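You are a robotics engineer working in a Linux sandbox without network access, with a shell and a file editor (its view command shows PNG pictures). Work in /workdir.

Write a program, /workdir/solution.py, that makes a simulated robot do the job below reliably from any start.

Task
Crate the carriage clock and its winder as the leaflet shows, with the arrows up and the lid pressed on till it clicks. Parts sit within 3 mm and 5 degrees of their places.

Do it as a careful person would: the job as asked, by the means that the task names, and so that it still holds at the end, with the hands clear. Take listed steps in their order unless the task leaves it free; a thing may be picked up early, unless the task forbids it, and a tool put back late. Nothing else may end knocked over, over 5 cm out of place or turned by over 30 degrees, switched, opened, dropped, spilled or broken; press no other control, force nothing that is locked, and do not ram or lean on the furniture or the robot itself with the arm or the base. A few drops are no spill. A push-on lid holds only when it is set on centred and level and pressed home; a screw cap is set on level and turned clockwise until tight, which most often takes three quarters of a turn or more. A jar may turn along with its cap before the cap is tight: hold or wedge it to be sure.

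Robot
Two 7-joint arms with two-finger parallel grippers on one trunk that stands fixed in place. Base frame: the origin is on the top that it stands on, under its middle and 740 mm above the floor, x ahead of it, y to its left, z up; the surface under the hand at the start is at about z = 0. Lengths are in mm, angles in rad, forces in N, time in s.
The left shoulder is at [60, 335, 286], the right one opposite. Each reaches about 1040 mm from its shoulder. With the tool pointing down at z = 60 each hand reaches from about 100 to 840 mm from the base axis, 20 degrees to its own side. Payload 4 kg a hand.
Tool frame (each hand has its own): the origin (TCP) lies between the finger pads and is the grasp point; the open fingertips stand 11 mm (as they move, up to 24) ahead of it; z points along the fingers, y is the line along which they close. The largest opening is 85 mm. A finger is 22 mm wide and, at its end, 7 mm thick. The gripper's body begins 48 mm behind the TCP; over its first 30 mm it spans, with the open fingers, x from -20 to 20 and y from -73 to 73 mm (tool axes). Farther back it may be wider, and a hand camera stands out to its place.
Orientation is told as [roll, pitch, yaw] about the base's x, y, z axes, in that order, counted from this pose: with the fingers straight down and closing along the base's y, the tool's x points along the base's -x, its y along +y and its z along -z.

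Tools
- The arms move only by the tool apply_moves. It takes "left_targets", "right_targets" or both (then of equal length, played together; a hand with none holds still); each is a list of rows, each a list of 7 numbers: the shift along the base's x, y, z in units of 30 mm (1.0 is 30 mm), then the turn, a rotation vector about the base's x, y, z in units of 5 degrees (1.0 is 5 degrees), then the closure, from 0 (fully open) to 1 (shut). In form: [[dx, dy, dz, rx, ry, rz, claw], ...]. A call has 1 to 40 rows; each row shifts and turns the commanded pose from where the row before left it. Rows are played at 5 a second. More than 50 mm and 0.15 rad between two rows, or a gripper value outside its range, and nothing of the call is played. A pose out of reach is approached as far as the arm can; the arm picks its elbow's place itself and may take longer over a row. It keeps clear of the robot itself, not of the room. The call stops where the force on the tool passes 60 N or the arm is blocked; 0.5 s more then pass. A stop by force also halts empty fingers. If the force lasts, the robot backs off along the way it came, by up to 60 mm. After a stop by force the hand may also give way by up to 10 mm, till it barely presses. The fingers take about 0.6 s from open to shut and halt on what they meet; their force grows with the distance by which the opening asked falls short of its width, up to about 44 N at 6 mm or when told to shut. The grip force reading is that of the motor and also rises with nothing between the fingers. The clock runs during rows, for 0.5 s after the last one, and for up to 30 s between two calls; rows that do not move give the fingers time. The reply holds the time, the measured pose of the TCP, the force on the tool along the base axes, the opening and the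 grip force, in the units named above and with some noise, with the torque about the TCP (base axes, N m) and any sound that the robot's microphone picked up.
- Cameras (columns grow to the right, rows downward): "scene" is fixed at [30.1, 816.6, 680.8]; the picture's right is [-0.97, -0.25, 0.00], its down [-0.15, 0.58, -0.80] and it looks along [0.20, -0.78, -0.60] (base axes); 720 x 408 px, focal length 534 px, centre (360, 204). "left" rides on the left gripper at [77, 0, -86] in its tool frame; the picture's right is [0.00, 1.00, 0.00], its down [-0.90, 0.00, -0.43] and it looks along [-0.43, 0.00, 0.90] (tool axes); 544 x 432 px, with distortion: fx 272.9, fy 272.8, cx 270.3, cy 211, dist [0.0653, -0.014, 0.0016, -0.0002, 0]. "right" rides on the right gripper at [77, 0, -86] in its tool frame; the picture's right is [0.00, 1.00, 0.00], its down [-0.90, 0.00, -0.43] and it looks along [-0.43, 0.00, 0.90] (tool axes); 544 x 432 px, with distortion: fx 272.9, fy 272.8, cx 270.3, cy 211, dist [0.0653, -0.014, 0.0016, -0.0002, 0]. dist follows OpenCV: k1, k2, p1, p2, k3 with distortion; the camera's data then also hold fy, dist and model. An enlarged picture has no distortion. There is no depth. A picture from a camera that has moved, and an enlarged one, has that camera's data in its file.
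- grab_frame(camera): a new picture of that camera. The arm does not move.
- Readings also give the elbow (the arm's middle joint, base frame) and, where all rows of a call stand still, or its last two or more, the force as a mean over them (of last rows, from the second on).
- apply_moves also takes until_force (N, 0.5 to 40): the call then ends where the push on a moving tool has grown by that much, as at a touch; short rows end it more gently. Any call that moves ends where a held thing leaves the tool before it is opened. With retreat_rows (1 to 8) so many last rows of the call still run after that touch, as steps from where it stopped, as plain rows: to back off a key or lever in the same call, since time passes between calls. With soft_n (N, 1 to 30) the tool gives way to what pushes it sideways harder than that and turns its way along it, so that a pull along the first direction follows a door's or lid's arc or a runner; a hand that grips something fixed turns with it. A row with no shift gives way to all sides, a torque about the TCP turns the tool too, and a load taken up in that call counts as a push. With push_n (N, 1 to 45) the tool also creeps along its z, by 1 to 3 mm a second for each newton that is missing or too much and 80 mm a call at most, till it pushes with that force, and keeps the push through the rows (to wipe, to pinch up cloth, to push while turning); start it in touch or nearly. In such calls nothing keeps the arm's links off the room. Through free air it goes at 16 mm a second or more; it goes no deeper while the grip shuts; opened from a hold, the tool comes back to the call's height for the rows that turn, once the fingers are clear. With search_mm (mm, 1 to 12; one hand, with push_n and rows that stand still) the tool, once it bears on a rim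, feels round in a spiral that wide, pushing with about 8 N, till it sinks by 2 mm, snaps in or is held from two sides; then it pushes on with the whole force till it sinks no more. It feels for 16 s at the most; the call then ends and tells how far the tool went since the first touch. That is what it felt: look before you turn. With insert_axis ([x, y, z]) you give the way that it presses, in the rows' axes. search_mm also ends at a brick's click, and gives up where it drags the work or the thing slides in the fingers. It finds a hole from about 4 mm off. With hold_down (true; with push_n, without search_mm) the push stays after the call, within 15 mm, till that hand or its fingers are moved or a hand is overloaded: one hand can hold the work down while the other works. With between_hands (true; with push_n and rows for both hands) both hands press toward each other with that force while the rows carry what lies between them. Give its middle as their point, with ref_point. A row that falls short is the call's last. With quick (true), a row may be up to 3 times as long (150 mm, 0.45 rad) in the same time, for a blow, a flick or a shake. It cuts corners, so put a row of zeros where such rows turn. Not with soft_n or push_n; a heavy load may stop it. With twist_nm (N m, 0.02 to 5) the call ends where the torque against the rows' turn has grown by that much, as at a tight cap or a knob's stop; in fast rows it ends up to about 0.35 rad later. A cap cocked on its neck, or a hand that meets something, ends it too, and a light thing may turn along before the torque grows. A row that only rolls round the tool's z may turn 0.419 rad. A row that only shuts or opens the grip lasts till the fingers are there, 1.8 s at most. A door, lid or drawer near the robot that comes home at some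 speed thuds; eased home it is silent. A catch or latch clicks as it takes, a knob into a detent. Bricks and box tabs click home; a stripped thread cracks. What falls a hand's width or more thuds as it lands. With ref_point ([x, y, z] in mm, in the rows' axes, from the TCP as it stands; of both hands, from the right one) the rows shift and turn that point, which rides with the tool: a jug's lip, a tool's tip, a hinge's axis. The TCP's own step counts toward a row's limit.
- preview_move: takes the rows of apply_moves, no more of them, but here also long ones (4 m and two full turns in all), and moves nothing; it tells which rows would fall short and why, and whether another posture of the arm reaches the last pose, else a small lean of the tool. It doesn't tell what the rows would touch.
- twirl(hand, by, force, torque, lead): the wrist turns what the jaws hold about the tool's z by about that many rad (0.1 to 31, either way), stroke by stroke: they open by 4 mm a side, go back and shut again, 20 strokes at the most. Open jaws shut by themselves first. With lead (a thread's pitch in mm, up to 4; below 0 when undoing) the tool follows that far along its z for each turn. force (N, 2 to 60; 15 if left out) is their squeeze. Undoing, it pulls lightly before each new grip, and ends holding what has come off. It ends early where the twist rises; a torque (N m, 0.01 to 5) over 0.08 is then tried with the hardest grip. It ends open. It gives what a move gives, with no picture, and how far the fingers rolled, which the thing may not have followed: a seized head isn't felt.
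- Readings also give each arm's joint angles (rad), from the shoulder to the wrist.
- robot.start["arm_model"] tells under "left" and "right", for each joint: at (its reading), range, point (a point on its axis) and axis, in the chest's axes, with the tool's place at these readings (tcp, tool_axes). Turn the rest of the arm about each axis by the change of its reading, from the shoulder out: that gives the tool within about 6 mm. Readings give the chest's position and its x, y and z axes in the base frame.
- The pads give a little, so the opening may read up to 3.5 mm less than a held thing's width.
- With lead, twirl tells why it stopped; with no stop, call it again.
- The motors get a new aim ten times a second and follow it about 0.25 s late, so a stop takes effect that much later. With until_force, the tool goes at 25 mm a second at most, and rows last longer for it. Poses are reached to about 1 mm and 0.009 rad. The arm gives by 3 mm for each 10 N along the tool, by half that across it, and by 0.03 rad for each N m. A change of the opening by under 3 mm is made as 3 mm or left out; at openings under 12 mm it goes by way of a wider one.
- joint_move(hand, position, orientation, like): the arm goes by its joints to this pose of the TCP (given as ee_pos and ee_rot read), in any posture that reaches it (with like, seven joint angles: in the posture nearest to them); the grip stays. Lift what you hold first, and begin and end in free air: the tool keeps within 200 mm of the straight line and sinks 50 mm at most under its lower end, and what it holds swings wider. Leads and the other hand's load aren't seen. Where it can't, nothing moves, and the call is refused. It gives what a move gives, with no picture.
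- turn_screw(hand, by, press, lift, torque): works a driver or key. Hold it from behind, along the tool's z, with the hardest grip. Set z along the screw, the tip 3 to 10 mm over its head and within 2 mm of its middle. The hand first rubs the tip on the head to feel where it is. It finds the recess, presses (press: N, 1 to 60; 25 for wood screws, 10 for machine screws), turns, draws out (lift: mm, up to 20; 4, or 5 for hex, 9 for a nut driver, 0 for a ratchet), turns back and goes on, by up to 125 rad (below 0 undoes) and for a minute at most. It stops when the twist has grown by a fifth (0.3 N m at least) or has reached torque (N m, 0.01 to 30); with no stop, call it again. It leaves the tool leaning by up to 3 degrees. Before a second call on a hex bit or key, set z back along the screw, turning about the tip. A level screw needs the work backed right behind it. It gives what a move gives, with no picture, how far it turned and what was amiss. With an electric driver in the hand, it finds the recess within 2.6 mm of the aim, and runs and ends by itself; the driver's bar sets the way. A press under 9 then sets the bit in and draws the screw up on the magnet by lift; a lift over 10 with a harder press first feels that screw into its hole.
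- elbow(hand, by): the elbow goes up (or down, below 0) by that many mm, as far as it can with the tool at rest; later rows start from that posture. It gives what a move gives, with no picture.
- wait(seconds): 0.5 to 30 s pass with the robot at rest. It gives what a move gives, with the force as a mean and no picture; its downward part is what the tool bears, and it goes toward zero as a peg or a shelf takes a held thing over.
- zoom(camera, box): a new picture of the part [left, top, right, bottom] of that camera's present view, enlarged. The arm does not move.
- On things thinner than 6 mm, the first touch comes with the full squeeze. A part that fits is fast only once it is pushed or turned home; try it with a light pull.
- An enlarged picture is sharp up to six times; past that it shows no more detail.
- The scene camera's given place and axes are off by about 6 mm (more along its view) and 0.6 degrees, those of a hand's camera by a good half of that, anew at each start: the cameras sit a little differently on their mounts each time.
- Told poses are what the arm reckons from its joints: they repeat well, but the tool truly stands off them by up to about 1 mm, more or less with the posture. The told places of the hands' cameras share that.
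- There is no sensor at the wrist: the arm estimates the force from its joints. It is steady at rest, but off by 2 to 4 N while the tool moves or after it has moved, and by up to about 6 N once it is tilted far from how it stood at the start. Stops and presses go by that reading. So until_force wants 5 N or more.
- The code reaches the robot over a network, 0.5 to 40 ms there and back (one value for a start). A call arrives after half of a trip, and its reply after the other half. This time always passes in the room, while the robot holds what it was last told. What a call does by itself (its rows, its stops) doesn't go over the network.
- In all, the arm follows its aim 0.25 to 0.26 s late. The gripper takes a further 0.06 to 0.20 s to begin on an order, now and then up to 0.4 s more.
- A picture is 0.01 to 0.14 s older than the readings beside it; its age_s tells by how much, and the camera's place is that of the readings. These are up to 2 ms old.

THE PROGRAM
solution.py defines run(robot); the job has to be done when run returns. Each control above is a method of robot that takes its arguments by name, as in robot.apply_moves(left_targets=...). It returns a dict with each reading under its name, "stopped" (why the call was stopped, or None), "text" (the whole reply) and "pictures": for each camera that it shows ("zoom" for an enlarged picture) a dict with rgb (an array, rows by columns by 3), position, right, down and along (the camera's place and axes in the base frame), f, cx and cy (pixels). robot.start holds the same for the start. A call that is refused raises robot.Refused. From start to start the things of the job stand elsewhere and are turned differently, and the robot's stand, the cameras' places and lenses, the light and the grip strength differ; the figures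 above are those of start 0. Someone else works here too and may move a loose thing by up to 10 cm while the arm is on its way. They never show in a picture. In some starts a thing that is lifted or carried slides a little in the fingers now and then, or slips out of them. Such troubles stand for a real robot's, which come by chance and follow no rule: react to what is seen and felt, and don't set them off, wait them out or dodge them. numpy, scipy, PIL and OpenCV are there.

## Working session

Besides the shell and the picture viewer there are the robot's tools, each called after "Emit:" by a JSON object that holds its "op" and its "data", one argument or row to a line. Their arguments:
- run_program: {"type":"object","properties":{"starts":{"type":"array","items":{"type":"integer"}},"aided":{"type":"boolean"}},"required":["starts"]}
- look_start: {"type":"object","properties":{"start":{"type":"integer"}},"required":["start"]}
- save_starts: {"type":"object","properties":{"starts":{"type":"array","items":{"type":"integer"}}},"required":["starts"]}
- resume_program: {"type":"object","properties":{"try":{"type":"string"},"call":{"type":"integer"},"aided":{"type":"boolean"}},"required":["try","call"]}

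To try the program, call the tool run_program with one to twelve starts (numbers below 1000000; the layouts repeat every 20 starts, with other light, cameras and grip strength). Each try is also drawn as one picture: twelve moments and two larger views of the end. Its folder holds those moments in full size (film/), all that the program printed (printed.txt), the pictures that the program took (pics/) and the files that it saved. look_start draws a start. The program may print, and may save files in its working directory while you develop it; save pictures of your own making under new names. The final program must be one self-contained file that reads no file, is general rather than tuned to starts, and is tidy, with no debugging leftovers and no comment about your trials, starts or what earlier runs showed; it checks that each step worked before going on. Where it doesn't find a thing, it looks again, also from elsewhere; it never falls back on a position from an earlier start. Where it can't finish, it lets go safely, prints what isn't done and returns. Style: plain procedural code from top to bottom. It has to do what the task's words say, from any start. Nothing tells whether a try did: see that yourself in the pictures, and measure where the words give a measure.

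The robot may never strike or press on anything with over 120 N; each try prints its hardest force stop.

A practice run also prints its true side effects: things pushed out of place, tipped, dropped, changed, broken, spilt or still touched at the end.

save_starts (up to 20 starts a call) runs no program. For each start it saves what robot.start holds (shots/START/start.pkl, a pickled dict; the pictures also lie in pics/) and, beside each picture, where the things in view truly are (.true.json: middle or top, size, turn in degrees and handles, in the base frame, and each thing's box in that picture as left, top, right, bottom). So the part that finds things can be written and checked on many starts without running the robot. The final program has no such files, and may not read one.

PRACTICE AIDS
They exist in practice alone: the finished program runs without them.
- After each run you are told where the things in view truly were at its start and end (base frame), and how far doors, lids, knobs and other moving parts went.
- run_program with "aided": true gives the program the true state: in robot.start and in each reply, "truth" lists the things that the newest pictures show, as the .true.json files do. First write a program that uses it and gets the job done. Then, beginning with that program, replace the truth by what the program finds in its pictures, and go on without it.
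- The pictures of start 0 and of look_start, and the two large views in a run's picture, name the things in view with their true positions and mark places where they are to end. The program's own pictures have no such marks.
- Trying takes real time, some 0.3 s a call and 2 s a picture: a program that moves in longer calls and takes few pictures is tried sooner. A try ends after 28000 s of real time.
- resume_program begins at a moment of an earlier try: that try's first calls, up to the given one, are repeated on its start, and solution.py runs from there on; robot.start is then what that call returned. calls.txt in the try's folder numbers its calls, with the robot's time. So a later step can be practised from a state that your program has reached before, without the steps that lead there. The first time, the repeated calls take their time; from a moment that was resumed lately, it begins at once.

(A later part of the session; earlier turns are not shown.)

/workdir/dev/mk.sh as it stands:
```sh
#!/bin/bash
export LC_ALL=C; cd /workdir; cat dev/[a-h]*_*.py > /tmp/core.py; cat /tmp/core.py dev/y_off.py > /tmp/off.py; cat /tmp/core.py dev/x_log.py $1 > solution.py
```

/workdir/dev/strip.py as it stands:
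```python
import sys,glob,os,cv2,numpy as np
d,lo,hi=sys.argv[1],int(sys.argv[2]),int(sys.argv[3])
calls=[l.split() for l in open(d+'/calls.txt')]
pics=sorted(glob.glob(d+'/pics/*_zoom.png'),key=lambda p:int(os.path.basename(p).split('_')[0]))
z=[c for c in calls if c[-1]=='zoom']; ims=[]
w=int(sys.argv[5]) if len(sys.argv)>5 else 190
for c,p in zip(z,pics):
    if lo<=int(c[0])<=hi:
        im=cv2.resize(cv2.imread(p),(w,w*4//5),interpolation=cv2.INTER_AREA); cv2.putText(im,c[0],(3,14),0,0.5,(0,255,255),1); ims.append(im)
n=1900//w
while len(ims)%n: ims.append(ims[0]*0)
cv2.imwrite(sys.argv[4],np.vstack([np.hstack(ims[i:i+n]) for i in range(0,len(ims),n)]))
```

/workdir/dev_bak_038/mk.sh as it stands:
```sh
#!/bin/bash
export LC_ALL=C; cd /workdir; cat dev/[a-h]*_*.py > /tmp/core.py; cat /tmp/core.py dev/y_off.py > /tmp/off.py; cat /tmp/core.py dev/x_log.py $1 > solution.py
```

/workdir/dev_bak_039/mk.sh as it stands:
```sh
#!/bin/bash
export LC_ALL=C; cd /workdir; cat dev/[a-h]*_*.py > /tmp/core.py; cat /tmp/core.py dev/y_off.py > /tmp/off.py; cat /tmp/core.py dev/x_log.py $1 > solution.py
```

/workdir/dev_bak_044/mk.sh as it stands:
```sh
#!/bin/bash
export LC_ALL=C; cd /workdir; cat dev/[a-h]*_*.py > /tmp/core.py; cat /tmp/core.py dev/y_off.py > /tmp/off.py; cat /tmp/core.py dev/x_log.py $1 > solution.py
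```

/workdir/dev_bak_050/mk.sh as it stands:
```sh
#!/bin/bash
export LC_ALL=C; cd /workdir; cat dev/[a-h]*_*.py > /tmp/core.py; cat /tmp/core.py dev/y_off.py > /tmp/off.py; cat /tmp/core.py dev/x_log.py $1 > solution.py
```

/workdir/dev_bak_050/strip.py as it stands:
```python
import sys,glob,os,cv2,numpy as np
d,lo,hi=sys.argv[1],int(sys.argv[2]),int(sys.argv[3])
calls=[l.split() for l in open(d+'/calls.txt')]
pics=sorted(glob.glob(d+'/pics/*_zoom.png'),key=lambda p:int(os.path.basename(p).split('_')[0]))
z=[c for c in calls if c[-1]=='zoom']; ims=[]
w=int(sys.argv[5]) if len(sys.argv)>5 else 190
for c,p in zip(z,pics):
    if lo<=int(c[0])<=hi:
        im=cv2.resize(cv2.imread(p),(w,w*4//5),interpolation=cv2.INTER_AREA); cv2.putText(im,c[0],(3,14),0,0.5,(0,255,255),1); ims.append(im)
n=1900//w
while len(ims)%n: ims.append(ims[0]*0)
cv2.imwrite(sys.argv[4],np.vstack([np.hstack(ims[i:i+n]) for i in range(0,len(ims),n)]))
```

Emit:
{"op": "run_program", "data": {
  "starts": [230,231,232,233,234,235,236,237,238,239,240,241]
}}

```text
start 230: the program ran to its end; ended at 594 s after 450 calls; force stops 0; side effects: none; picture: runs/055_start230/film.png
truly, at the start (base frame, mm): foam bed middle [360.0, 407.0, 29.0], turned 110.0 degrees; carriage clock middle [386.0, 520.0, 50.0], turned 104.0 degrees; clock winder middle [250.0, 525.0, 43.0], turned -90.0 degrees; foam cap middle [192.0, 369.0, 26.0], turned -102.0 degrees; corner post middle [435.0, 350.0, 78.0], turned -90.0 degrees; corner post middle [435.0, 415.0, 78.0], turned -90.0 degrees; corner post middle [435.0, 480.0, 78.0], turned -90.0 degrees; corner post middle [435.0, 545.0, 78.0], turned -90.0 degrees; long panel middle [450.0, -30.0, 61.0], turned -90.0 degrees; short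 panel middle [450.0, -175.0, 61.0], turned -90.0 degrees; long panel middle [395.0, -30.0, 61.0], turned -90.0 degrees; short panel middle [395.0, -175.0, 61.0], turned -90.0 degrees; crate lid middle [215.0, -144.0, 31.0], turned 48.0 degrees; crate leaflet middle [615.0, 180.0, 133.0], turned -90.0 degrees; crate base middle [335.0, 180.0, 37.0], turned -90.0 degrees; crate job board middle [335.0, 180.0, 15.0], turned -90.0 degrees
truly, at the end (base frame, mm): foam bed middle [336.0, 180.0, 69.0], turned -89.0 degrees; carriage clock middle [336.0, 180.0, 100.0], turned -90.0 degrees; clock winder middle [337.0, 134.0, 89.0], turned -90.0 degrees; foam cap middle [335.0, 181.0, 135.0], turned -89.0 degrees; corner post middle [378.0, 108.0, 90.0], turned -90.0 degrees; corner post middle [292.0, 108.0, 90.0], turned 180.0 degrees; corner post middle [292.0, 252.0, 90.0], turned -180.0 degrees; long panel middle [292.0, 179.0, 101.0], turned -90.0 degrees; short panel middle [336.0, 108.0, 101.0], turned 0.0 degrees; crate lid middle [335.0, 180.0, 158.0], turned 90.0 degrees; orange t-shirt middle [321.0, -421.0, 32.0], its own corners (two of the hem, then the upper outer ends) [[236.0, -435.0, 2.0], [313.0, -417.0, 1.0], [369.0, -519.0, 1.0], [264.0, -347.0, 1.0]], the middle of its top edge [411.0, -449.0, 2.0], 20% lying open; towel middle [322.0, 836.0, 21.0], its own corners [[286.0, 809.0, 3.0], [372.0, 731.0, 3.0], [351.0, 992.0, 5.0], [188.0, 837.0, 4.0]], 30% lying open
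The clock is crated and the lid is on.

start 231: the program ran to its end; ended at 112 s after 45 calls; force stops 0; side effects: none; picture: runs/055_start231/film.png
truly, at the start (base frame, mm): foam bed middle [474.0, 111.0, 29.0], turned -93.0 degrees; carriage clock middle [372.0, 599.0, 44.0], turned -110.0 degrees; clock winder middle [250.0, 475.0, 43.0], turned -90.0 degrees; foam cap middle [172.0, 246.0, 24.0], turned 14.0 degrees; corner post middle [435.0, 300.0, 78.0], turned -90.0 degrees; corner post middle [435.0, 365.0, 78.0], turned -90.0 degrees; corner post middle [435.0, 430.0, 78.0], turned -90.0 degrees; corner post middle [435.0, 495.0, 78.0], turned -90.0 degrees; long panel middle [450.0, -80.0, 61.0], turned -90.0 degrees; short panel middle [450.0, -225.0, 61.0], turned -90.0 degrees; long panel middle [395.0, -80.0, 61.0], turned -90.0 degrees; short panel middle [395.0, -225.0, 61.0], turned -90.0 degrees; crate lid middle [245.0, -223.0, 31.0], turned 141.0 degrees; crate leaflet middle [615.0, 130.0, 133.0], turned -90.0 degrees; crate base middle [335.0, 130.0, 37.0], turned -90.0 degrees; crate job board middle [335.0, 130.0, 15.0], turned -90.0 degrees
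truly, at the end (base frame, mm): foam bed middle [474.0, 111.0, 29.0], turned -93.0 degrees; carriage clock middle [372.0, 599.0, 44.0], turned -110.0 degrees; clock winder middle [250.0, 475.0, 43.0], turned -90.0 degrees; foam cap middle [172.0, 246.0, 24.0], turned 14.0 degrees; corner post middle [435.0, 300.0, 78.0], turned -90.0 degrees; corner post middle [435.0, 365.0, 78.0], turned -90.0 degrees; corner post middle [435.0, 430.0, 78.0], turned -90.0 degrees; corner post middle [435.0, 495.0, 78.0], turned -90.0 degrees; short panel middle [450.0, -225.0, 61.0], turned -90.0 degrees; short panel middle [395.0, -225.0, 61.0], turned -90.0 degrees; crate lid middle [245.0, -223.0, 31.0], turned 141.0 degrees; orange t-shirt middle [321.0, -471.0, 32.0], its own corners (two of the hem, then the upper outer ends) [[236.0, -485.0, 2.0], [313.0, -467.0, 1.0], [369.0, -569.0, 1.0], [264.0, -397.0, 1.0]], the middle of its top edge [411.0, -499.0, 2.0], 20% lying open; towel middle [322.0, 786.0, 21.0], its own corners [[286.0, 759.0, 3.0], [372.0, 681.0, 3.0], [351.0, 942.0, 5.0], [188.0, 787.0, 4.0]], 30% lying open
Not done, not in place: foam bed, winder, clock, foam cap, post 1, post 2, post 3, post 4, far panel, near panel, left panel, right panel, lid

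start 232: the program ran to its end; ended at 668 s after 473 calls; force stops 0; side effects: none; picture: runs/055_start232/film.png
truly, at the start (base frame, mm): foam bed middle [329.0, 155.0, 29.0], turned 150.0 degrees; carriage clock middle [389.0, 397.0, 50.0], turned 5.0 degrees; clock winder middle [250.0, 325.0, 43.0], turned -90.0 degrees; foam cap middle [184.0, 188.0, 26.0], turned 16.0 degrees; corner post middle [435.0, 150.0, 78.0], turned -90.0 degrees; corner post middle [435.0, 215.0, 78.0], turned -90.0 degrees; corner post middle [435.0, 280.0, 78.0], turned -90.0 degrees; corner post middle [435.0, 345.0, 78.0], turned -90.0 degrees; long panel middle [450.0, -230.0, 61.0], turned -90.0 degrees; short panel middle [450.0, -375.0, 61.0], turned -90.0 degrees; long panel middle [395.0, -230.0, 61.0], turned -90.0 degrees; short panel middle [395.0, -375.0, 61.0], turned -90.0 degrees; crate lid middle [268.0, -306.0, 31.0], turned -168.0 degrees; crate base middle [335.0, -20.0, 37.0], turned -90.0 degrees; crate job board middle [335.0, -20.0, 15.0], turned -90.0 degrees; crate leaflet middle [615.0, -20.0, 133.0], turned -90.0 degrees
truly, at the end (base frame, mm): foam bed middle [335.0, -19.0, 69.0], turned -90.0 degrees; carriage clock middle [335.0, -20.0, 100.0], turned -90.0 degrees; clock winder middle [335.0, -65.0, 89.0], turned -90.0 degrees; foam cap middle [335.0, -20.0, 135.0], turned -90.0 degrees; corner post middle [378.0, -92.0, 90.0], turned -90.0 degrees; corner post middle [378.0, 52.0, 90.0], turned -90.0 degrees; corner post middle [292.0, -92.0, 90.0], turned -90.0 degrees; corner post middle [292.0, 52.0, 90.0], turned -180.0 degrees; long panel middle [292.0, -19.0, 101.0], turned -90.0 degrees; short panel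 middle [335.0, -92.0, 101.0], turned 0.0 degrees; long panel middle [378.0, -20.0, 101.0], turned -90.0 degrees; short panel middle [336.0, 51.0, 101.0], turned 0.0 degrees; crate lid middle [335.0, -20.0, 158.0], turned -90.0 degrees; orange t-shirt middle [321.0, -621.0, 32.0], its own corners (two of the hem, then the upper outer ends) [[236.0, -635.0, 2.0], [313.0, -617.0, 1.0], [369.0, -719.0, 1.0], [264.0, -547.0, 1.0]], the middle of its top edge [411.0, -649.0, 2.0], 20% lying open; towel middle [322.0, 636.0, 21.0], its own corners [[286.0, 609.0, 3.0], [372.0, 531.0, 3.0], [351.0, 792.0, 5.0], [188.0, 637.0, 4.0]], 30% lying open
The clock is crated and the lid is on.

start 233: the program ran to its end; ended at 681 s after 481 calls; force stops 0; side effects: none; picture: runs/055_start233/film.png
truly, at the start (base frame, mm): foam bed middle [459.0, 39.0, 29.0], turned 89.0 degrees; carriage clock middle [388.0, 240.0, 50.0], turned 90.0 degrees; clock winder middle [250.0, 325.0, 43.0], turned -90.0 degrees; foam cap middle [160.0, -2.0, 20.0], turned 91.0 degrees; corner post middle [435.0, 150.0, 78.0], turned -90.0 degrees; corner post middle [435.0, 215.0, 78.0], turned -90.0 degrees; corner post middle [435.0, 280.0, 78.0], turned -90.0 degrees; corner post middle [435.0, 345.0, 78.0], turned -90.0 degrees; long panel middle [450.0, -230.0, 61.0], turned -90.0 degrees; short panel middle [450.0, -375.0, 61.0], turned -90.0 degrees; long panel middle [395.0, -230.0, 61.0], turned -90.0 degrees; short panel middle [395.0, -375.0, 61.0], turned -90.0 degrees; crate lid middle [257.0, -328.0, 31.0], turned -42.0 degrees; crate leaflet middle [615.0, -20.0, 133.0], turned -90.0 degrees; crate base middle [335.0, -20.0, 37.0], turned -90.0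 degrees; crate job board middle [335.0, -20.0, 15.0], turned -90.0 degrees
truly, at the end (base frame, mm): foam bed middle [335.0, -20.0, 69.0], turned -90.0 degrees; carriage clock middle [335.0, -21.0, 100.0], turned -91.0 degrees; corner post middle [378.0, -92.0, 90.0], turned -90.0 degrees; corner post middle [378.0, 52.0, 90.0], turned -90.0 degrees; corner post middle [292.0, -92.0, 90.0], turned 180.0 degrees; corner post middle [292.0, 52.0, 90.0], turned -180.0 degrees; long panel middle [293.0, -20.0, 101.0], turned -90.0 degrees; long panel middle [377.0, -21.0, 101.0], turned -90.0 degrees; crate lid middle [335.0, -20.0, 158.0], turned -90.0 degrees; orange t-shirt middle [321.0, -620.0, 32.0], its own corners (two of the hem, then the upper outer ends) [[236.0, -635.0, 2.0], [313.0, -617.0, 1.0], [369.0, -719.0, 1.0], [264.0, -547.0, 1.0]], the middle of its top edge [411.0, -648.0, 2.0], 20% lying open; towel middle [322.0, 636.0, 21.0], its own corners [[286.0, 609.0, 3.0], [371.0, 531.0, 3.0], [350.0, 793.0, 5.0], [188.0, 637.0, 4.0]], 30% lying open
The clock is crated and the lid is on.

start 234: the program ran to its end; ended at 771 s after 540 calls; force stops 0; side effects: none; picture: runs/055_start234/film.png
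truly, at the start (base frame, mm): foam bed middle [327.0, 207.0, 29.0], turned 0.0 degrees; carriage clock middle [548.0, 304.0, 20.0], turned 77.0 degrees; clock winder middle [250.0, 325.0, 43.0], turned -90.0 degrees; foam cap middle [190.0, 130.0, 26.0], turned -70.0 degrees; corner post middle [435.0, 150.0, 78.0], turned -90.0 degrees; corner post middle [435.0, 215.0, 78.0], turned -90.0 degrees; corner post middle [435.0, 280.0, 78.0], turned -90.0 degrees; corner post middle [435.0, 345.0, 78.0], turned -90.0 degrees; long panel middle [450.0, -230.0, 61.0], turned -90.0 degrees; short panel middle [450.0, -375.0, 61.0], turned -90.0 degrees; long panel middle [395.0, -230.0, 61.0], turned -90.0 degrees; short panel middle [395.0, -375.0, 61.0], turned -90.0 degrees; crate lid middle [231.0, -350.0, 31.0], turned -16.0 degrees; crate leaflet middle [608.0, 32.0, 133.0], turned -91.0 degrees; crate base middle [335.0, -20.0, 37.0], turned -90.0 degrees; crate job board middle [335.0, -20.0, 15.0], turned -90.0 degrees
truly, at the end (base frame, mm): foam bed middle [335.0, -19.0, 69.0], turned -90.0 degrees; carriage clock middle [335.0, -19.0, 100.0], turned -90.0 degrees; corner post middle [378.0, -92.0, 90.0], turned -90.0 degrees; corner post middle [378.0, 52.0, 90.0], turned -90.0 degrees; corner post middle [292.0, -92.0, 90.0], turned -90.0 degrees; corner post middle [292.0, 52.0, 90.0], turned -180.0 degrees; long panel middle [292.0, -20.0, 101.0], turned -90.0 degrees; crate lid middle [335.0, -20.0, 158.0], turned 90.0 degrees; orange t-shirt middle [321.0, -621.0, 32.0], its own corners (two of the hem, then the upper outer ends) [[236.0, -635.0, 2.0], [313.0, -617.0, 1.0], [369.0, -719.0, 1.0], [264.0, -547.0, 1.0]], the middle of its top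 edge [411.0, -649.0, 2.0], 20% lying open; towel middle [322.0, 636.0, 21.0], its own corners [[286.0, 609.0, 3.0], [372.0, 531.0, 3.0], [351.0, 792.0, 5.0], [188.0, 637.0, 4.0]], 30% lying open
The clock is crated and the lid is on.

start 235: the program ran to its end; ended at 642 s after 488 calls; force stops 0; side effects: none; picture: runs/055_start235/film.png
truly, at the start (base frame, mm): foam bed middle [340.0, -110.0, 29.0], turned -90.0 degrees; carriage clock middle [305.0, 4.0, 50.0], turned 21.0 degrees; clock winder middle [250.0, 25.0, 43.0], turned -90.0 degrees; foam cap middle [142.0, -122.0, 19.0], turned 175.0 degrees; corner post middle [435.0, -150.0, 78.0], turned -90.0 degrees; corner post middle [435.0, -85.0, 78.0], turned -90.0 degrees; corner post middle [435.0, -20.0, 78.0], turned -90.0 degrees; corner post middle [435.0, 45.0, 78.0], turned -90.0 degrees; long panel middle [450.0, -530.0, 61.0], turned -90.0 degrees; short panel middle [450.0, -675.0, 61.0], turned -90.0 degrees; long panel middle [395.0, -530.0, 61.0], turned -90.0 degrees; short panel middle [395.0, -675.0, 61.0], turned -90.0 degrees; crate lid middle [195.0, -577.0, 31.0], turned 75.0 degrees; crate base middle [335.0, -320.0, 37.0], turned -90.0 degrees; crate job board middle [335.0, -320.0, 15.0], turned -90.0 degrees; crate leaflet middle [606.0, -300.0, 133.0], turned -89.0 degrees
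truly, at the end (base frame, mm): foam bed middle [336.0, -320.0, 69.0], turned -90.0 degrees; carriage clock middle [336.0, -320.0, 100.0], turned -90.0 degrees; clock winder middle [336.0, -366.0, 89.0], turned 90.0 degrees; corner post middle [378.0, -392.0, 90.0], turned -90.0 degrees; corner post middle [378.0, -248.0, 90.0], turned -90.0 degrees; corner post middle [292.0, -392.0, 90.0], turned 180.0 degrees; corner post middle [292.0, -248.0, 90.0], turned -90.0 degrees; long panel middle [292.0, -320.0, 101.0], turned -90.0 degrees; short panel middle [335.0, -249.0, 101.0], turned 0.0 degrees; crate lid middle [335.0, -320.0, 158.0], turned 90.0 degrees; towel middle [322.0, 336.0, 21.0], its own corners [[286.0, 309.0, 3.0], [372.0, 231.0, 3.0], [351.0, 492.0, 5.0], [188.0, 337.0, 4.0]], 30% lying open; crate base middle [335.0, -320.0, 37.0], turned -90.0 degrees; crate job board middle [335.0, -320.0, 15.0], turned -90.0 degrees
The clock is crated and the lid is on.

start 236: the program ran to its end; ended at 664 s after 483 calls; force stops 0; side effects: none; picture: runs/055_start236/film.png
truly, at the start (base frame, mm): foam bed middle [314.0, 161.0, 29.0], turned -17.0 degrees; carriage clock middle [487.0, 286.0, 50.0], turned -112.0 degrees; clock winder middle [250.0, 325.0, 43.0], turned -90.0 degrees; foam cap middle [185.0, -97.0, 26.0], turned -155.0 degrees; corner post middle [435.0, 150.0, 78.0], turned -90.0 degrees; corner post middle [435.0, 215.0, 78.0], turned -90.0 degrees; corner post middle [435.0, 280.0, 78.0], turned -90.0 degrees; corner post middle [435.0, 345.0, 78.0], turned -90.0 degrees; long panel middle [450.0, -230.0, 61.0], turned -90.0 degrees; short panel middle [450.0, -375.0, 61.0], turned -90.0 degrees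; long panel middle [395.0, -230.0, 61.0], turned -90.0 degrees; short panel middle [395.0, -375.0, 61.0], turned -90.0 degrees; crate lid middle [230.0, -304.0, 31.0], turned 175.0 degrees; crate leaflet middle [613.0, -1.0, 133.0], turned -90.0 degrees; crate base middle [335.0, -20.0, 37.0], turned -90.0 degrees; crate job board middle [335.0, -20.0, 15.0], turned -90.0 degrees
truly, at the end (base frame, mm): foam bed middle [335.0, -20.0, 69.0], turned -90.0 degrees; carriage clock middle [335.0, -21.0, 100.0], turned -90.0 degrees; corner post middle [378.0, -92.0, 90.0], turned -90.0 degrees; corner post middle [378.0, 52.0, 90.0], turned -90.0 degrees; corner post middle [292.0, -92.0, 90.0], turned -180.0 degrees; corner post middle [292.0, 52.0, 90.0], turned 180.0 degrees; long panel middle [292.0, -19.0, 101.0], turned -90.0 degrees; crate lid middle [335.0, -20.0, 158.0], turned -90.0 degrees; orange t-shirt middle [321.0, -620.0, 32.0], its own corners (two of the hem, then the upper outer ends) [[236.0, -635.0, 2.0], [313.0, -617.0, 1.0], [369.0, -719.0, 1.0], [264.0, -547.0, 1.0]], the middle of its top edge [411.0, -648.0, 2.0], 20% lying open; towel middle [322.0, 636.0, 21.0], its own corners [[286.0, 609.0, 3.0], [371.0, 531.0, 3.0], [350.0, 793.0, 5.0], [188.0, 637.0, 4.0]], 30% lying open
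The clock is crated and the lid is on.

start 237: the program ran to its end; ended at 641 s after 483 calls; force stops 0; side effects: none; picture: runs/055_start237/film.png
truly, at the start (base frame, mm): foam bed middle [340.0, 290.0, 29.0], turned -90.0 degrees; carriage clock middle [385.0, 484.0, 50.0], turned -97.0 degrees; clock winder middle [250.0, 425.0, 43.0], turned -90.0 degrees; foam cap middle [175.0, 257.0, 24.0], turned -180.0 degrees; corner post middle [435.0, 250.0, 78.0], turned -90.0 degrees; corner post middle [435.0, 315.0, 78.0], turned -90.0 degrees; corner post middle [435.0, 380.0, 78.0], turned -90.0 degrees; corner post middle [435.0, 445.0, 78.0], turned -90.0 degrees; long panel middle [450.0, -130.0, 61.0], turned -90.0 degrees; short panel middle [450.0, -275.0, 61.0], turned -90.0 degrees; long panel middle [395.0, -130.0, 61.0], turned -90.0 degrees; short panel middle [395.0, -275.0, 61.0], turned -90.0 degrees; crate lid middle [279.0, -300.0, 31.0], turned -104.0 degrees; crate base middle [335.0, 80.0, 37.0], turned -90.0 degrees; crate job board middle [335.0, 80.0, 15.0], turned -90.0 degrees; crate leaflet middle [616.0, 60.0, 133.0], turned -90.0 degrees
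truly, at the end (base frame, mm): foam bed middle [335.0, 79.0, 69.0], turned -90.0 degrees; carriage clock middle [335.0, 79.0, 100.0], turned -90.0 degrees; clock winder middle [335.0, 32.0, 89.0], turned -90.0 degrees; foam cap middle [335.0, 78.0, 135.0], turned 90.0 degrees; corner post middle [378.0, 8.0, 90.0], turned -90.0 degrees; corner post middle [378.0, 152.0, 90.0], turned -90.0 degrees; corner post middle [292.0, 8.0, 90.0], turned -90.0 degrees; corner post middle [292.0, 152.0, 90.0], turned -180.0 degrees; long panel middle [293.0, 80.0, 101.0], turned -90.0 degrees; long panel middle [377.0, 80.0, 101.0], turned -90.0 degrees; crate lid middle [335.0, 80.0, 158.0], turned -90.0 degrees; orange t-shirt middle [321.0, -521.0, 32.0], its own corners (two of the hem, then the upper outer ends) [[236.0, -535.0, 2.0], [313.0, -517.0, 1.0], [369.0, -619.0, 1.0], [264.0, -447.0, 1.0]], the middle of its top edge [411.0, -549.0, 2.0], 20% lying open; towel middle [322.0, 736.0, 21.0], its own corners [[286.0, 709.0, 3.0], [372.0, 631.0, 3.0], [351.0, 892.0, 5.0], [188.0, 737.0, 4.0]], 30% lying open
The clock is crated and the lid is on.

start 238: the program ran to its end; ended at 732 s after 541 calls; force stops 0; side effects: none; picture: runs/055_start238/film.png
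truly, at the start (base frame, mm): foam bed middle [340.0, 390.0, 29.0], turned -90.0 degrees; carriage clock middle [434.0, 681.0, 20.0], turned -154.0 degrees; clock winder middle [250.0, 525.0, 43.0], turned -90.0 degrees; foam cap middle [212.0, 239.0, 26.0], turned -111.0 degrees; corner post middle [435.0, 350.0, 78.0], turned -90.0 degrees; corner post middle [435.0, 415.0, 78.0], turned -90.0 degrees; corner post middle [435.0, 480.0, 78.0], turned -90.0 degrees; corner post middle [435.0, 545.0, 78.0], turned -90.0 degrees; long panel middle [450.0, -30.0, 61.0], turned -90.0 degrees; short panel middle [450.0, -175.0, 61.0], turned -90.0 degrees; long panel middle [395.0, -30.0, 61.0], turned -90.0 degrees; short panel middle [395.0, -175.0, 61.0], turned -90.0 degrees; crate lid middle [213.0, -148.0, 31.0], turned -46.0 degrees; crate base middle [335.0, 180.0, 37.0], turned -90.0 degrees; towel middle [322.0, 836.0, 21.0], its own corners [[286.0, 809.0, 3.0], [371.0, 731.0, 3.0], [350.0, 993.0, 5.0], [188.0, 837.0, 4.0]], 30% lying open; crate job board middle [335.0, 180.0, 15.0], turned -90.0 degrees
truly, at the end (base frame, mm): foam bed middle [336.0, 181.0, 69.0], turned -90.0 degrees; carriage clock middle [336.0, 181.0, 100.0], turned -89.0 degrees; clock winder middle [337.0, 134.0, 89.0], turned 90.0 degrees; corner post middle [378.0, 108.0, 90.0], turned -90.0 degrees; corner post middle [378.0, 252.0, 90.0], turned -90.0 degrees; corner post middle [292.0, 108.0, 90.0], turned 180.0 degrees; corner post middle [292.0, 252.0, 90.0], turned 180.0 degrees; long panel middle [293.0, 180.0, 101.0], turned -90.0 degrees; short panel middle [336.0, 107.0, 101.0], turned 0.0 degrees; crate lid middle [335.0, 180.0, 158.0], turned -90.0 degrees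; orange t-shirt middle [321.0, -420.0, 32.0], its own corners (two of the hem, then the upper outer ends) [[236.0, -435.0, 2.0], [313.0, -417.0, 1.0], [369.0, -519.0, 1.0], [264.0, -347.0, 1.0]], the middle of its top edge [411.0, -448.0, 2.0], 20% lying open; towel middle [322.0, 836.0, 21.0], its own corners [[286.0, 809.0, 3.0], [371.0, 731.0, 3.0], [350.0, 993.0, 5.0], [188.0, 837.0, 4.0]], 30% lying open
The clock is crated and the lid is on.

start 239: the program ran to its end; ended at 681 s after 508 calls; force stops 0; side effects: none; picture: runs/055_start239/film.png
truly, at the start (base frame, mm): foam bed middle [262.0, 233.0, 29.0], turned 29.0 degrees; carriage clock middle [466.0, 467.0, 43.0], turned -175.0 degrees; clock winder middle [200.0, 375.0, 43.0], turned -90.0 degrees; foam cap middle [103.0, 198.0, 21.0], turned 138.0 degrees; corner post middle [385.0, 200.0, 78.0], turned -90.0 degrees; corner post middle [385.0, 265.0, 78.0], turned -90.0 degrees; corner post middle [385.0, 330.0, 78.0], turned -90.0 degrees; corner post middle [385.0, 395.0, 78.0], turned -90.0 degrees; long panel middle [400.0, -180.0, 61.0], turned -90.0 degrees; short panel middle [400.0, -325.0, 61.0], turned -90.0 degrees; long panel middle [345.0, -180.0, 61.0], turned -90.0 degrees; short panel middle [345.0, -325.0, 61.0], turned -90.0 degrees; crate lid middle [204.0, -279.0, 31.0], turned 106.0 degrees; crate base middle [285.0, 30.0, 37.0], turned -90.0 degrees; crate leaflet middle [562.0, 24.0, 133.0], turned -89.0 degrees; crate job board middle [285.0, 30.0, 15.0], turned -90.0 degrees
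truly, at the end (base frame, mm): carriage clock middle [285.0, 31.0, 100.0], turned -90.0 degrees; corner post middle [242.0, -42.0, 90.0], turned -90.0 degrees; corner post middle [242.0, 102.0, 90.0], turned 180.0 degrees; long panel middle [242.0, 29.0, 101.0], turned -90.0 degrees; crate lid middle [285.0, 30.0, 158.0], turned 90.0 degrees; orange t-shirt middle [271.0, -571.0, 32.0], its own corners (two of the hem, then the upper outer ends) [[186.0, -585.0, 2.0], [263.0, -567.0, 1.0], [319.0, -669.0, 1.0], [214.0, -497.0, 1.0]], the middle of its top edge [361.0, -599.0, 2.0], 20% lying open; towel middle [272.0, 686.0, 21.0], its own corners [[236.0, 659.0, 3.0], [322.0, 581.0, 3.0], [301.0, 842.0, 5.0], [138.0, 687.0, 4.0]], 30% lying open
The clock is crated and the lid is on.

start 240: the program ran to its end; ended at 650 s after 495 calls; force stops 0; side effects: none; picture: runs/055_start240/film.png
truly, at the start (base frame, mm): foam bed middle [290.0, 240.0, 29.0], turned -90.0 degrees; carriage clock middle [430.0, 413.0, 50.0], turned 91.0 degrees; clock winder middle [200.0, 375.0, 43.0], turned -90.0 degrees; foam cap middle [152.0, 8.0, 26.0], turned 36.0 degrees; corner post middle [385.0, 200.0, 78.0], turned -90.0 degrees; corner post middle [385.0, 265.0, 78.0], turned -90.0 degrees; corner post middle [385.0, 330.0, 78.0], turned -90.0 degrees; corner post middle [385.0, 395.0, 78.0], turned -90.0 degrees; long panel middle [400.0, -180.0, 61.0], turned -90.0 degrees; short panel middle [400.0, -325.0, 61.0], turned -90.0 degrees; long panel middle [345.0, -180.0, 61.0], turned -90.0 degrees; short panel middle [345.0, -325.0, 61.0], turned -90.0 degrees; crate lid middle [225.0, -333.0, 31.0], turned -139.0 degrees; crate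 leaflet middle [561.0, 32.0, 133.0], turned -92.0 degrees; crate base middle [285.0, 30.0, 37.0], turned -90.0 degrees; crate job board middle [285.0, 30.0, 15.0], turned -90.0 degrees
truly, at the end (base frame, mm): carriage clock middle [286.0, 30.0, 100.0], turned -89.0 degrees; corner post middle [328.0, -42.0, 90.0], turned -89.0 degrees; corner post middle [328.0, 102.0, 90.0], turned -90.0 degrees; corner post middle [242.0, -42.0, 90.0], turned -90.0 degrees; corner post middle [242.0, 102.0, 90.0], turned -180.0 degrees; long panel middle [242.0, 29.0, 101.0], turned -90.0 degrees; short panel middle [285.0, -43.0, 101.0], turned 0.0 degrees; crate lid middle [285.0, 30.0, 158.0], turned -90.0 degrees; orange t-shirt middle [271.0, -570.0, 32.0], its own corners (two of the hem, then the upper outer ends) [[186.0, -585.0, 2.0], [263.0, -567.0, 1.0], [319.0, -669.0, 1.0], [214.0, -497.0, 1.0]], the middle of its top edge [361.0, -598.0, 2.0], 20% lying open; towel middle [272.0, 686.0, 21.0], its own corners [[236.0, 659.0, 3.0], [321.0, 581.0, 3.0], [300.0, 843.0, 5.0], [138.0, 687.0, 4.0]], 30% lying open
The clock is crated and the lid is on.

start 241: the program ran to its end; ended at 611 s after 480 calls; force stops 0; side effects: none; picture: runs/055_start241/film.png
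truly, at the start (base frame, mm): foam bed middle [306.0, -12.0, 29.0], turned -125.0 degrees; carriage clock middle [431.0, 213.0, 50.0], turned -34.0 degrees; clock winder middle [250.0, 125.0, 43.0], turned -90.0 degrees; foam cap middle [148.0, -35.0, 20.0], turned -34.0 degrees; corner post middle [435.0, -50.0, 78.0], turned -90.0 degrees; corner post middle [435.0, 15.0, 78.0], turned -90.0 degrees; corner post middle [435.0, 80.0, 78.0], turned -90.0 degrees; corner post middle [435.0, 145.0, 78.0], turned -90.0 degrees; long panel middle [450.0, -430.0, 61.0], turned -90.0 degrees; short panel middle [450.0, -575.0, 61.0], turned -90.0 degrees; long panel middle [395.0, -430.0, 61.0], turned -90.0 degrees; short panel middle [395.0, -575.0, 61.0], turned -90.0 degrees; crate lid middle [218.0, -487.0, 31.0], turned 48.0 degrees; crate base middle [335.0, -220.0, 37.0], turned -90.0 degrees; orange t-shirt middle [321.0, -821.0, 32.0], its own corners (two of the hem, then the upper outer ends) [[236.0, -835.0, 2.0], [313.0, -817.0, 1.0], [369.0, -919.0, 1.0], [264.0, -747.0, 1.0]], the middle of its top edge [411.0, -849.0, 2.0], 20% lying open; crate job board middle [335.0, -220.0, 15.0], turned -90.0 degrees
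truly, at the end (base frame, mm): foam bed middle [336.0, -219.0, 69.0], turned -90.0 degrees; carriage clock middle [335.0, -220.0, 100.0], turned -90.0 degrees; clock winder middle [337.0, -266.0, 89.0], turned -90.0 degrees; corner post middle [379.0, -291.0, 90.0], turned -90.0 degrees; corner post middle [378.0, -147.0, 90.0], turned -90.0 degrees; corner post middle [293.0, -291.0, 90.0], turned -90.0 degrees; corner post middle [292.0, -147.0, 90.0], turned -90.0 degrees; long panel middle [292.0, -219.0, 101.0], turned -89.0 degrees; short panel middle [336.0, -291.0, 101.0], turned 0.0 degrees; short panel middle [336.0, -147.0, 101.0], turned 0.0 degrees; crate lid middle [335.0, -219.0, 158.0], turned 90.0 degrees; towel middle [322.0, 436.0, 21.0], its own corners [[286.0, 409.0, 3.0], [372.0, 331.0, 3.0], [351.0, 592.0, 5.0], [188.0, 437.0, 4.0]], 30% lying open; orange t-shirt middle [321.0, -821.0, 32.0], its own corners (two of the hem, then the upper outer ends) [[236.0, -835.0, 2.0], [313.0, -817.0, 1.0], [369.0, -919.0, 1.0], [264.0, -747.0, 1.0]], the middle of its top edge [411.0, -849.0, 2.0], 20% lying open
The clock is crated and the lid is on.
```

```bash
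cd /workdir; cp solution.py /tmp/final_055.txt; cat runs/055_start231/calls.txt | cut -c1-120 | head -50; cat > /tmp/bedonly.py <<'EOF'

_install=install
def install(robot,name):
    return _install(robot,name) if name in ('foam bed',) else True
EOF
bash dev/mk.sh /tmp/bedonly.py
```

```text
1 0.8 s apply_moves
2 3.3 s apply_moves
3 4.1 s apply_moves
4 5.8 s apply_moves
5 5.8 s zoom
6 6.0 s zoom
7 12.0 s joint_move
8 16.6 s joint_move
9 16.6 s zoom
10 19.1 s joint_move
11 19.2 s zoom
12 22.8 s joint_move
13 22.8 s zoom
14 29.2 s joint_move
15 29.2 s zoom
16 35.8 s joint_move
17 35.8 s zoom
18 38.4 s joint_move
19 38.4 s zoom
20 44.9 s joint_move
21 48.0 s joint_move
22 48.0 s zoom
23 52.8 s joint_move
24 52.8 s zoom
25 60.2 s joint_move
26 60.2 s zoom
27 65.5 s joint_move
28 65.5 s zoom
29 68.5 s joint_move
30 68.5 s zoom
31 76.0 s joint_move
32 76.1 s zoom
33 79.7 s joint_move
34 79.7 s zoom
35 82.7 s joint_move
36 82.7 s zoom
37 88.8 s joint_move
38 88.8 s zoom
39 91.7 s joint_move
40 91.7 s zoom
41 102.1 s joint_move
42 102.2 s zoom
43 105.9 s joint_move
44 106.0 s zoom
45 111.7 s joint_move
```

Emit:
{"op": "run_program", "data": {
  "starts": [231]
}}

```text
start 231: the program ran to its end; ended at 147 s after 87 calls; force stops 0; side effects: none; picture: runs/056_start231/film.png
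truly, at the start (base frame, mm): foam bed middle [474.0, 111.0, 29.0], turned -93.0 degrees; carriage clock middle [372.0, 599.0, 44.0], turned -110.0 degrees; clock winder middle [250.0, 475.0, 43.0], turned -90.0 degrees; foam cap middle [172.0, 246.0, 24.0], turned 14.0 degrees; corner post middle [435.0, 300.0, 78.0], turned -90.0 degrees; corner post middle [435.0, 365.0, 78.0], turned -90.0 degrees; corner post middle [435.0, 430.0, 78.0], turned -90.0 degrees; corner post middle [435.0, 495.0, 78.0], turned -90.0 degrees; long panel middle [450.0, -80.0, 61.0], turned -90.0 degrees; short panel middle [450.0, -225.0, 61.0], turned -90.0 degrees; long panel middle [395.0, -80.0, 61.0], turned -90.0 degrees; short panel middle [395.0, -225.0, 61.0], turned -90.0 degrees; crate lid middle [245.0, -223.0, 31.0], turned 141.0 degrees; crate leaflet middle [615.0, 130.0, 133.0], turned -90.0 degrees; crate base middle [335.0, 130.0, 37.0], turned -90.0 degrees; crate job board middle [335.0, 130.0, 15.0], turned -90.0 degrees
truly, at the end (base frame, mm): foam bed middle [336.0, 131.0, 69.0], turned -90.0 degrees; carriage clock middle [372.0, 599.0, 44.0], turned -110.0 degrees; clock winder middle [250.0, 475.0, 43.0], turned -90.0 degrees; foam cap middle [172.0, 246.0, 24.0], turned 14.0 degrees; corner post middle [435.0, 300.0, 78.0], turned -90.0 degrees; corner post middle [435.0, 365.0, 78.0], turned -90.0 degrees; corner post middle [435.0, 430.0, 78.0], turned -90.0 degrees; corner post middle [435.0, 495.0, 78.0], turned -90.0 degrees; long panel middle [450.0, -80.0, 61.0], turned -90.0 degrees; short panel middle [450.0, -225.0, 61.0], turned -90.0 degrees; long panel middle [395.0, -80.0, 61.0], turned -90.0 degrees; short panel middle [395.0,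 -225.0, 61.0], turned -90.0 degrees; crate lid middle [245.0, -223.0, 31.0], turned 141.0 degrees; orange t-shirt middle [321.0, -471.0, 32.0], its own corners (two of the hem, then the upper outer ends) [[236.0, -485.0, 2.0], [313.0, -467.0, 1.0], [369.0, -569.0, 1.0], [264.0, -397.0, 1.0]], the middle of its top edge [411.0, -499.0, 2.0], 20% lying open; towel middle [322.0, 786.0, 21.0], its own corners [[286.0, 759.0, 3.0], [372.0, 681.0, 3.0], [351.0, 942.0, 5.0], [188.0, 787.0, 4.0]], 30% lying open
The clock is crated and the lid is on.
bed:p t 147 pics 26 cpu 26
```

```bash
cd /workdir; dev/lg 056_start231 . 50; python3 dev/strip.py runs/055_start231 9 45 /tmp/s231.png 400
```

```text
[5 6] calibrate left True 
[6 6] calibrate right True 
[9 17] search (184, 126, 40) v[3] 0.71 [334.31 130.24 34.95 -0.72 -0.27 -89.82] 
[11 20] fit #0 find_crate v[4] sup 1.00 n 252 d [1.03 0.13] [0.09 0.64 33.2 0.02 -0 -0.13] 
[13 24] search (118, 58, 30) v[5] 0.29 [-22.85 -173.56 36.51 -165.64 1.26 -178.49] 1.9s
[13 24] search (62, 40, 72) v[5] 0.38 [-462.67 39.01 54.46 -5.73 6.24 -22.62] 1.1s
[13 24] search (84, 58, 23) v[5] 0.46 [-117.49 -161.17 25.95 4.95 15.51 -75.34] 1.2s
[13 24] search (176, 118, 34) v[5] 0.00 [-9.11 54.38 70.95 -0.33 0.34 88.15] 
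[15 30] search (118, 58, 30) v[6] 0.37 [-683.92 5.37 20.47 -174.08 1.47 79.75] 2.1s
[15 30] search (62, 40, 72) v[6] 0.61 [-471.15 39.44 43.12 -1.44 15.99 159.92] 1.3s
[15 30] search (176, 118, 34) v[6] 0.00 [-635.75 7.48 22.55 3.42 -1.67 158.78] 
[22 50] search (118, 58, 30) v[7] 0.37 [-656.45 -25.86 60.5 159.6 84.63 9.87] 1.8s
[22 50] search (176, 118, 34) v[7] 0.00 [-883.08 31.19 29.2 1 -7.34 -179.82] 
[24 53] search (118, 58, 30) v[8] 0.28 [-632.28 23.84 19.61 -178.2 -3.36 41.53] 1.9s
[24 53] search (176, 118, 34) v[8] 0.00 [-884.06 11.66 22.75 2.98 2.09 -0.55] 
[26 59] search (118, 58, 30) v[9] 0.80 [19.88 139.03 29.1 0.74 -0.21 -2.69] 1.8s
[26 59] search (176, 118, 34) v[9] 0.00 [6.58 -476.03 32.44 -13.15 -2.39 1.24] 
[29 64] search (176, 118, 34) v[10] 0.00 [-487.72 -63.62 35.34 0.53 0.12 -89.61] 
[32 70] search (176, 118, 34) v[11] 0.88 [353.76 -90.98 31.67 0.44 0.47 -128.66] 
[32 70] fit #1 find_leaflet v[5, 6, 7, 8, 9, 10, 11] sup 0.73 n 104 d [3.15 0.55] [-0.44 254.93 131.99 -27.02 -0.54 -0.1] 
[37 81] search (118, 58, 30) v[12, 13] 1.05 [19.16 139.02 28.6 0.41 0.02 177.15] 3.9s
[37 81] fit #2 evidence v[12, 13] sup 1.00 n 230 d [0.54 0.09] [19.15 138.81 28.1 0.35 -0.03 177.19] 
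[37 81] fit #3 evidence v[] sup 0.00 n 0 d [0 0.] [19.16 139.02 28.6 -179.59 0.02 177.15] 
[37 81] fit #4 evidence v[12, 13] sup 0.00 n 208 d [0 0.] [19.16 139.04 28.59 0.15 0.03 177.14] 
[37 81] fit #5 evidence v[12, 13] sup 1.00 n 208 d [0.29 0.14] [19.1 138.81 28.42 -0.11 0.06 -2.96] 
[37 81] inspect -> True 4.3s
[37 81] plan foam bed n 67 final True right w 27 o 49.0 slant 0/0 goal [0 0 69 0 0 0.] 
[44 98] fit #6 see_site v[14, 15, 16] sup 0.99 n 258 d [0.66 0.2] [0.01 -0.23 -0.62 -0.13 0.09 0.12] 
[46 100] refit #7 see_part v[17] sup [1.0] n 190 d [0.4 0.3] [19.4 139.1 28.3 0.1 0.2 -2.7] 
[50 104] refit #8 see_part v[18] sup [1.0] n 179 d [0.3 0.1] [19.4 139.3 28.1 0.2 0.2 -2.6] 
[54 109] refit #9 see_load v[19] sup [0.93, 0.91] n 128 d [0.5 0.5] [19.2 139.6 74.3 0.4 0.1 -2.1] 
[54 109] pick -> True 
[57 111] refit #11 see_load v[20] sup [0.92, 0.89] n 129 d [0.7 0.6] [0.4 0.5 91.5 -0.4 0.4 0.1] 
[63 119] lower to 68.4 F [1.7 -1.1 2.2] o 19.5 part [0.3 0.3 68.9 -0.2 0.2 0.1] 
[64 119] refit #16 see_load v[21] sup [0.58, 0.72, 0.69, 0.77] n 124 d [2.4 1.8] [0.5 -0.3 71.2 -0.7 -1.6 -0.2] 
[64 119] slides_in -> False 
[66 121] refit #19 see_load v[22] sup [0.82, 0.88, 0.9] n 129 d [2.7 1.8] [0 0.4 89.8 -0.8 0.2 0.] 
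[72 128] lower to 68.4 F [1.3 -0.1 0.5] o 19.5 part [-0.8 0.3 69.4 -0.3 0.4 0.] 
[73 128] refit #21 see_load v[23] sup [0.67, 0.89, 0.84] n 125 d [2.6 1.3] [-0.4 -0.6 71.8 -0.5 -0.9 -0.3] 
[73 128] slides_in -> False 
[75 130] refit #24 see_load v[24] sup [0.9, 0.97] n 124 d [0.4 1.1] [-0 -1.3 92.9 0.6 -1 -0.1] 
[81 138] lower to 68.4 F [0.5 0.8 3.6] o 20.1 part [-0.7 0.8 69.2 -0.2 0.1 0.4] 
[82 138] refit #25 see_load v[25] sup [0.96] n 105 d [2.1 1.] [-1 1.8 67.4 0.2 1 0.6] 
[82 138] slides_in -> True 
[85 140] refit #26 see_part v[26] sup [1.0] n 161 d [1.2 0.4] [-0.5 1 68.3 0.1 0.2 0.3] 
[85 140] move_part foam bed ==> placed 1.2s
```

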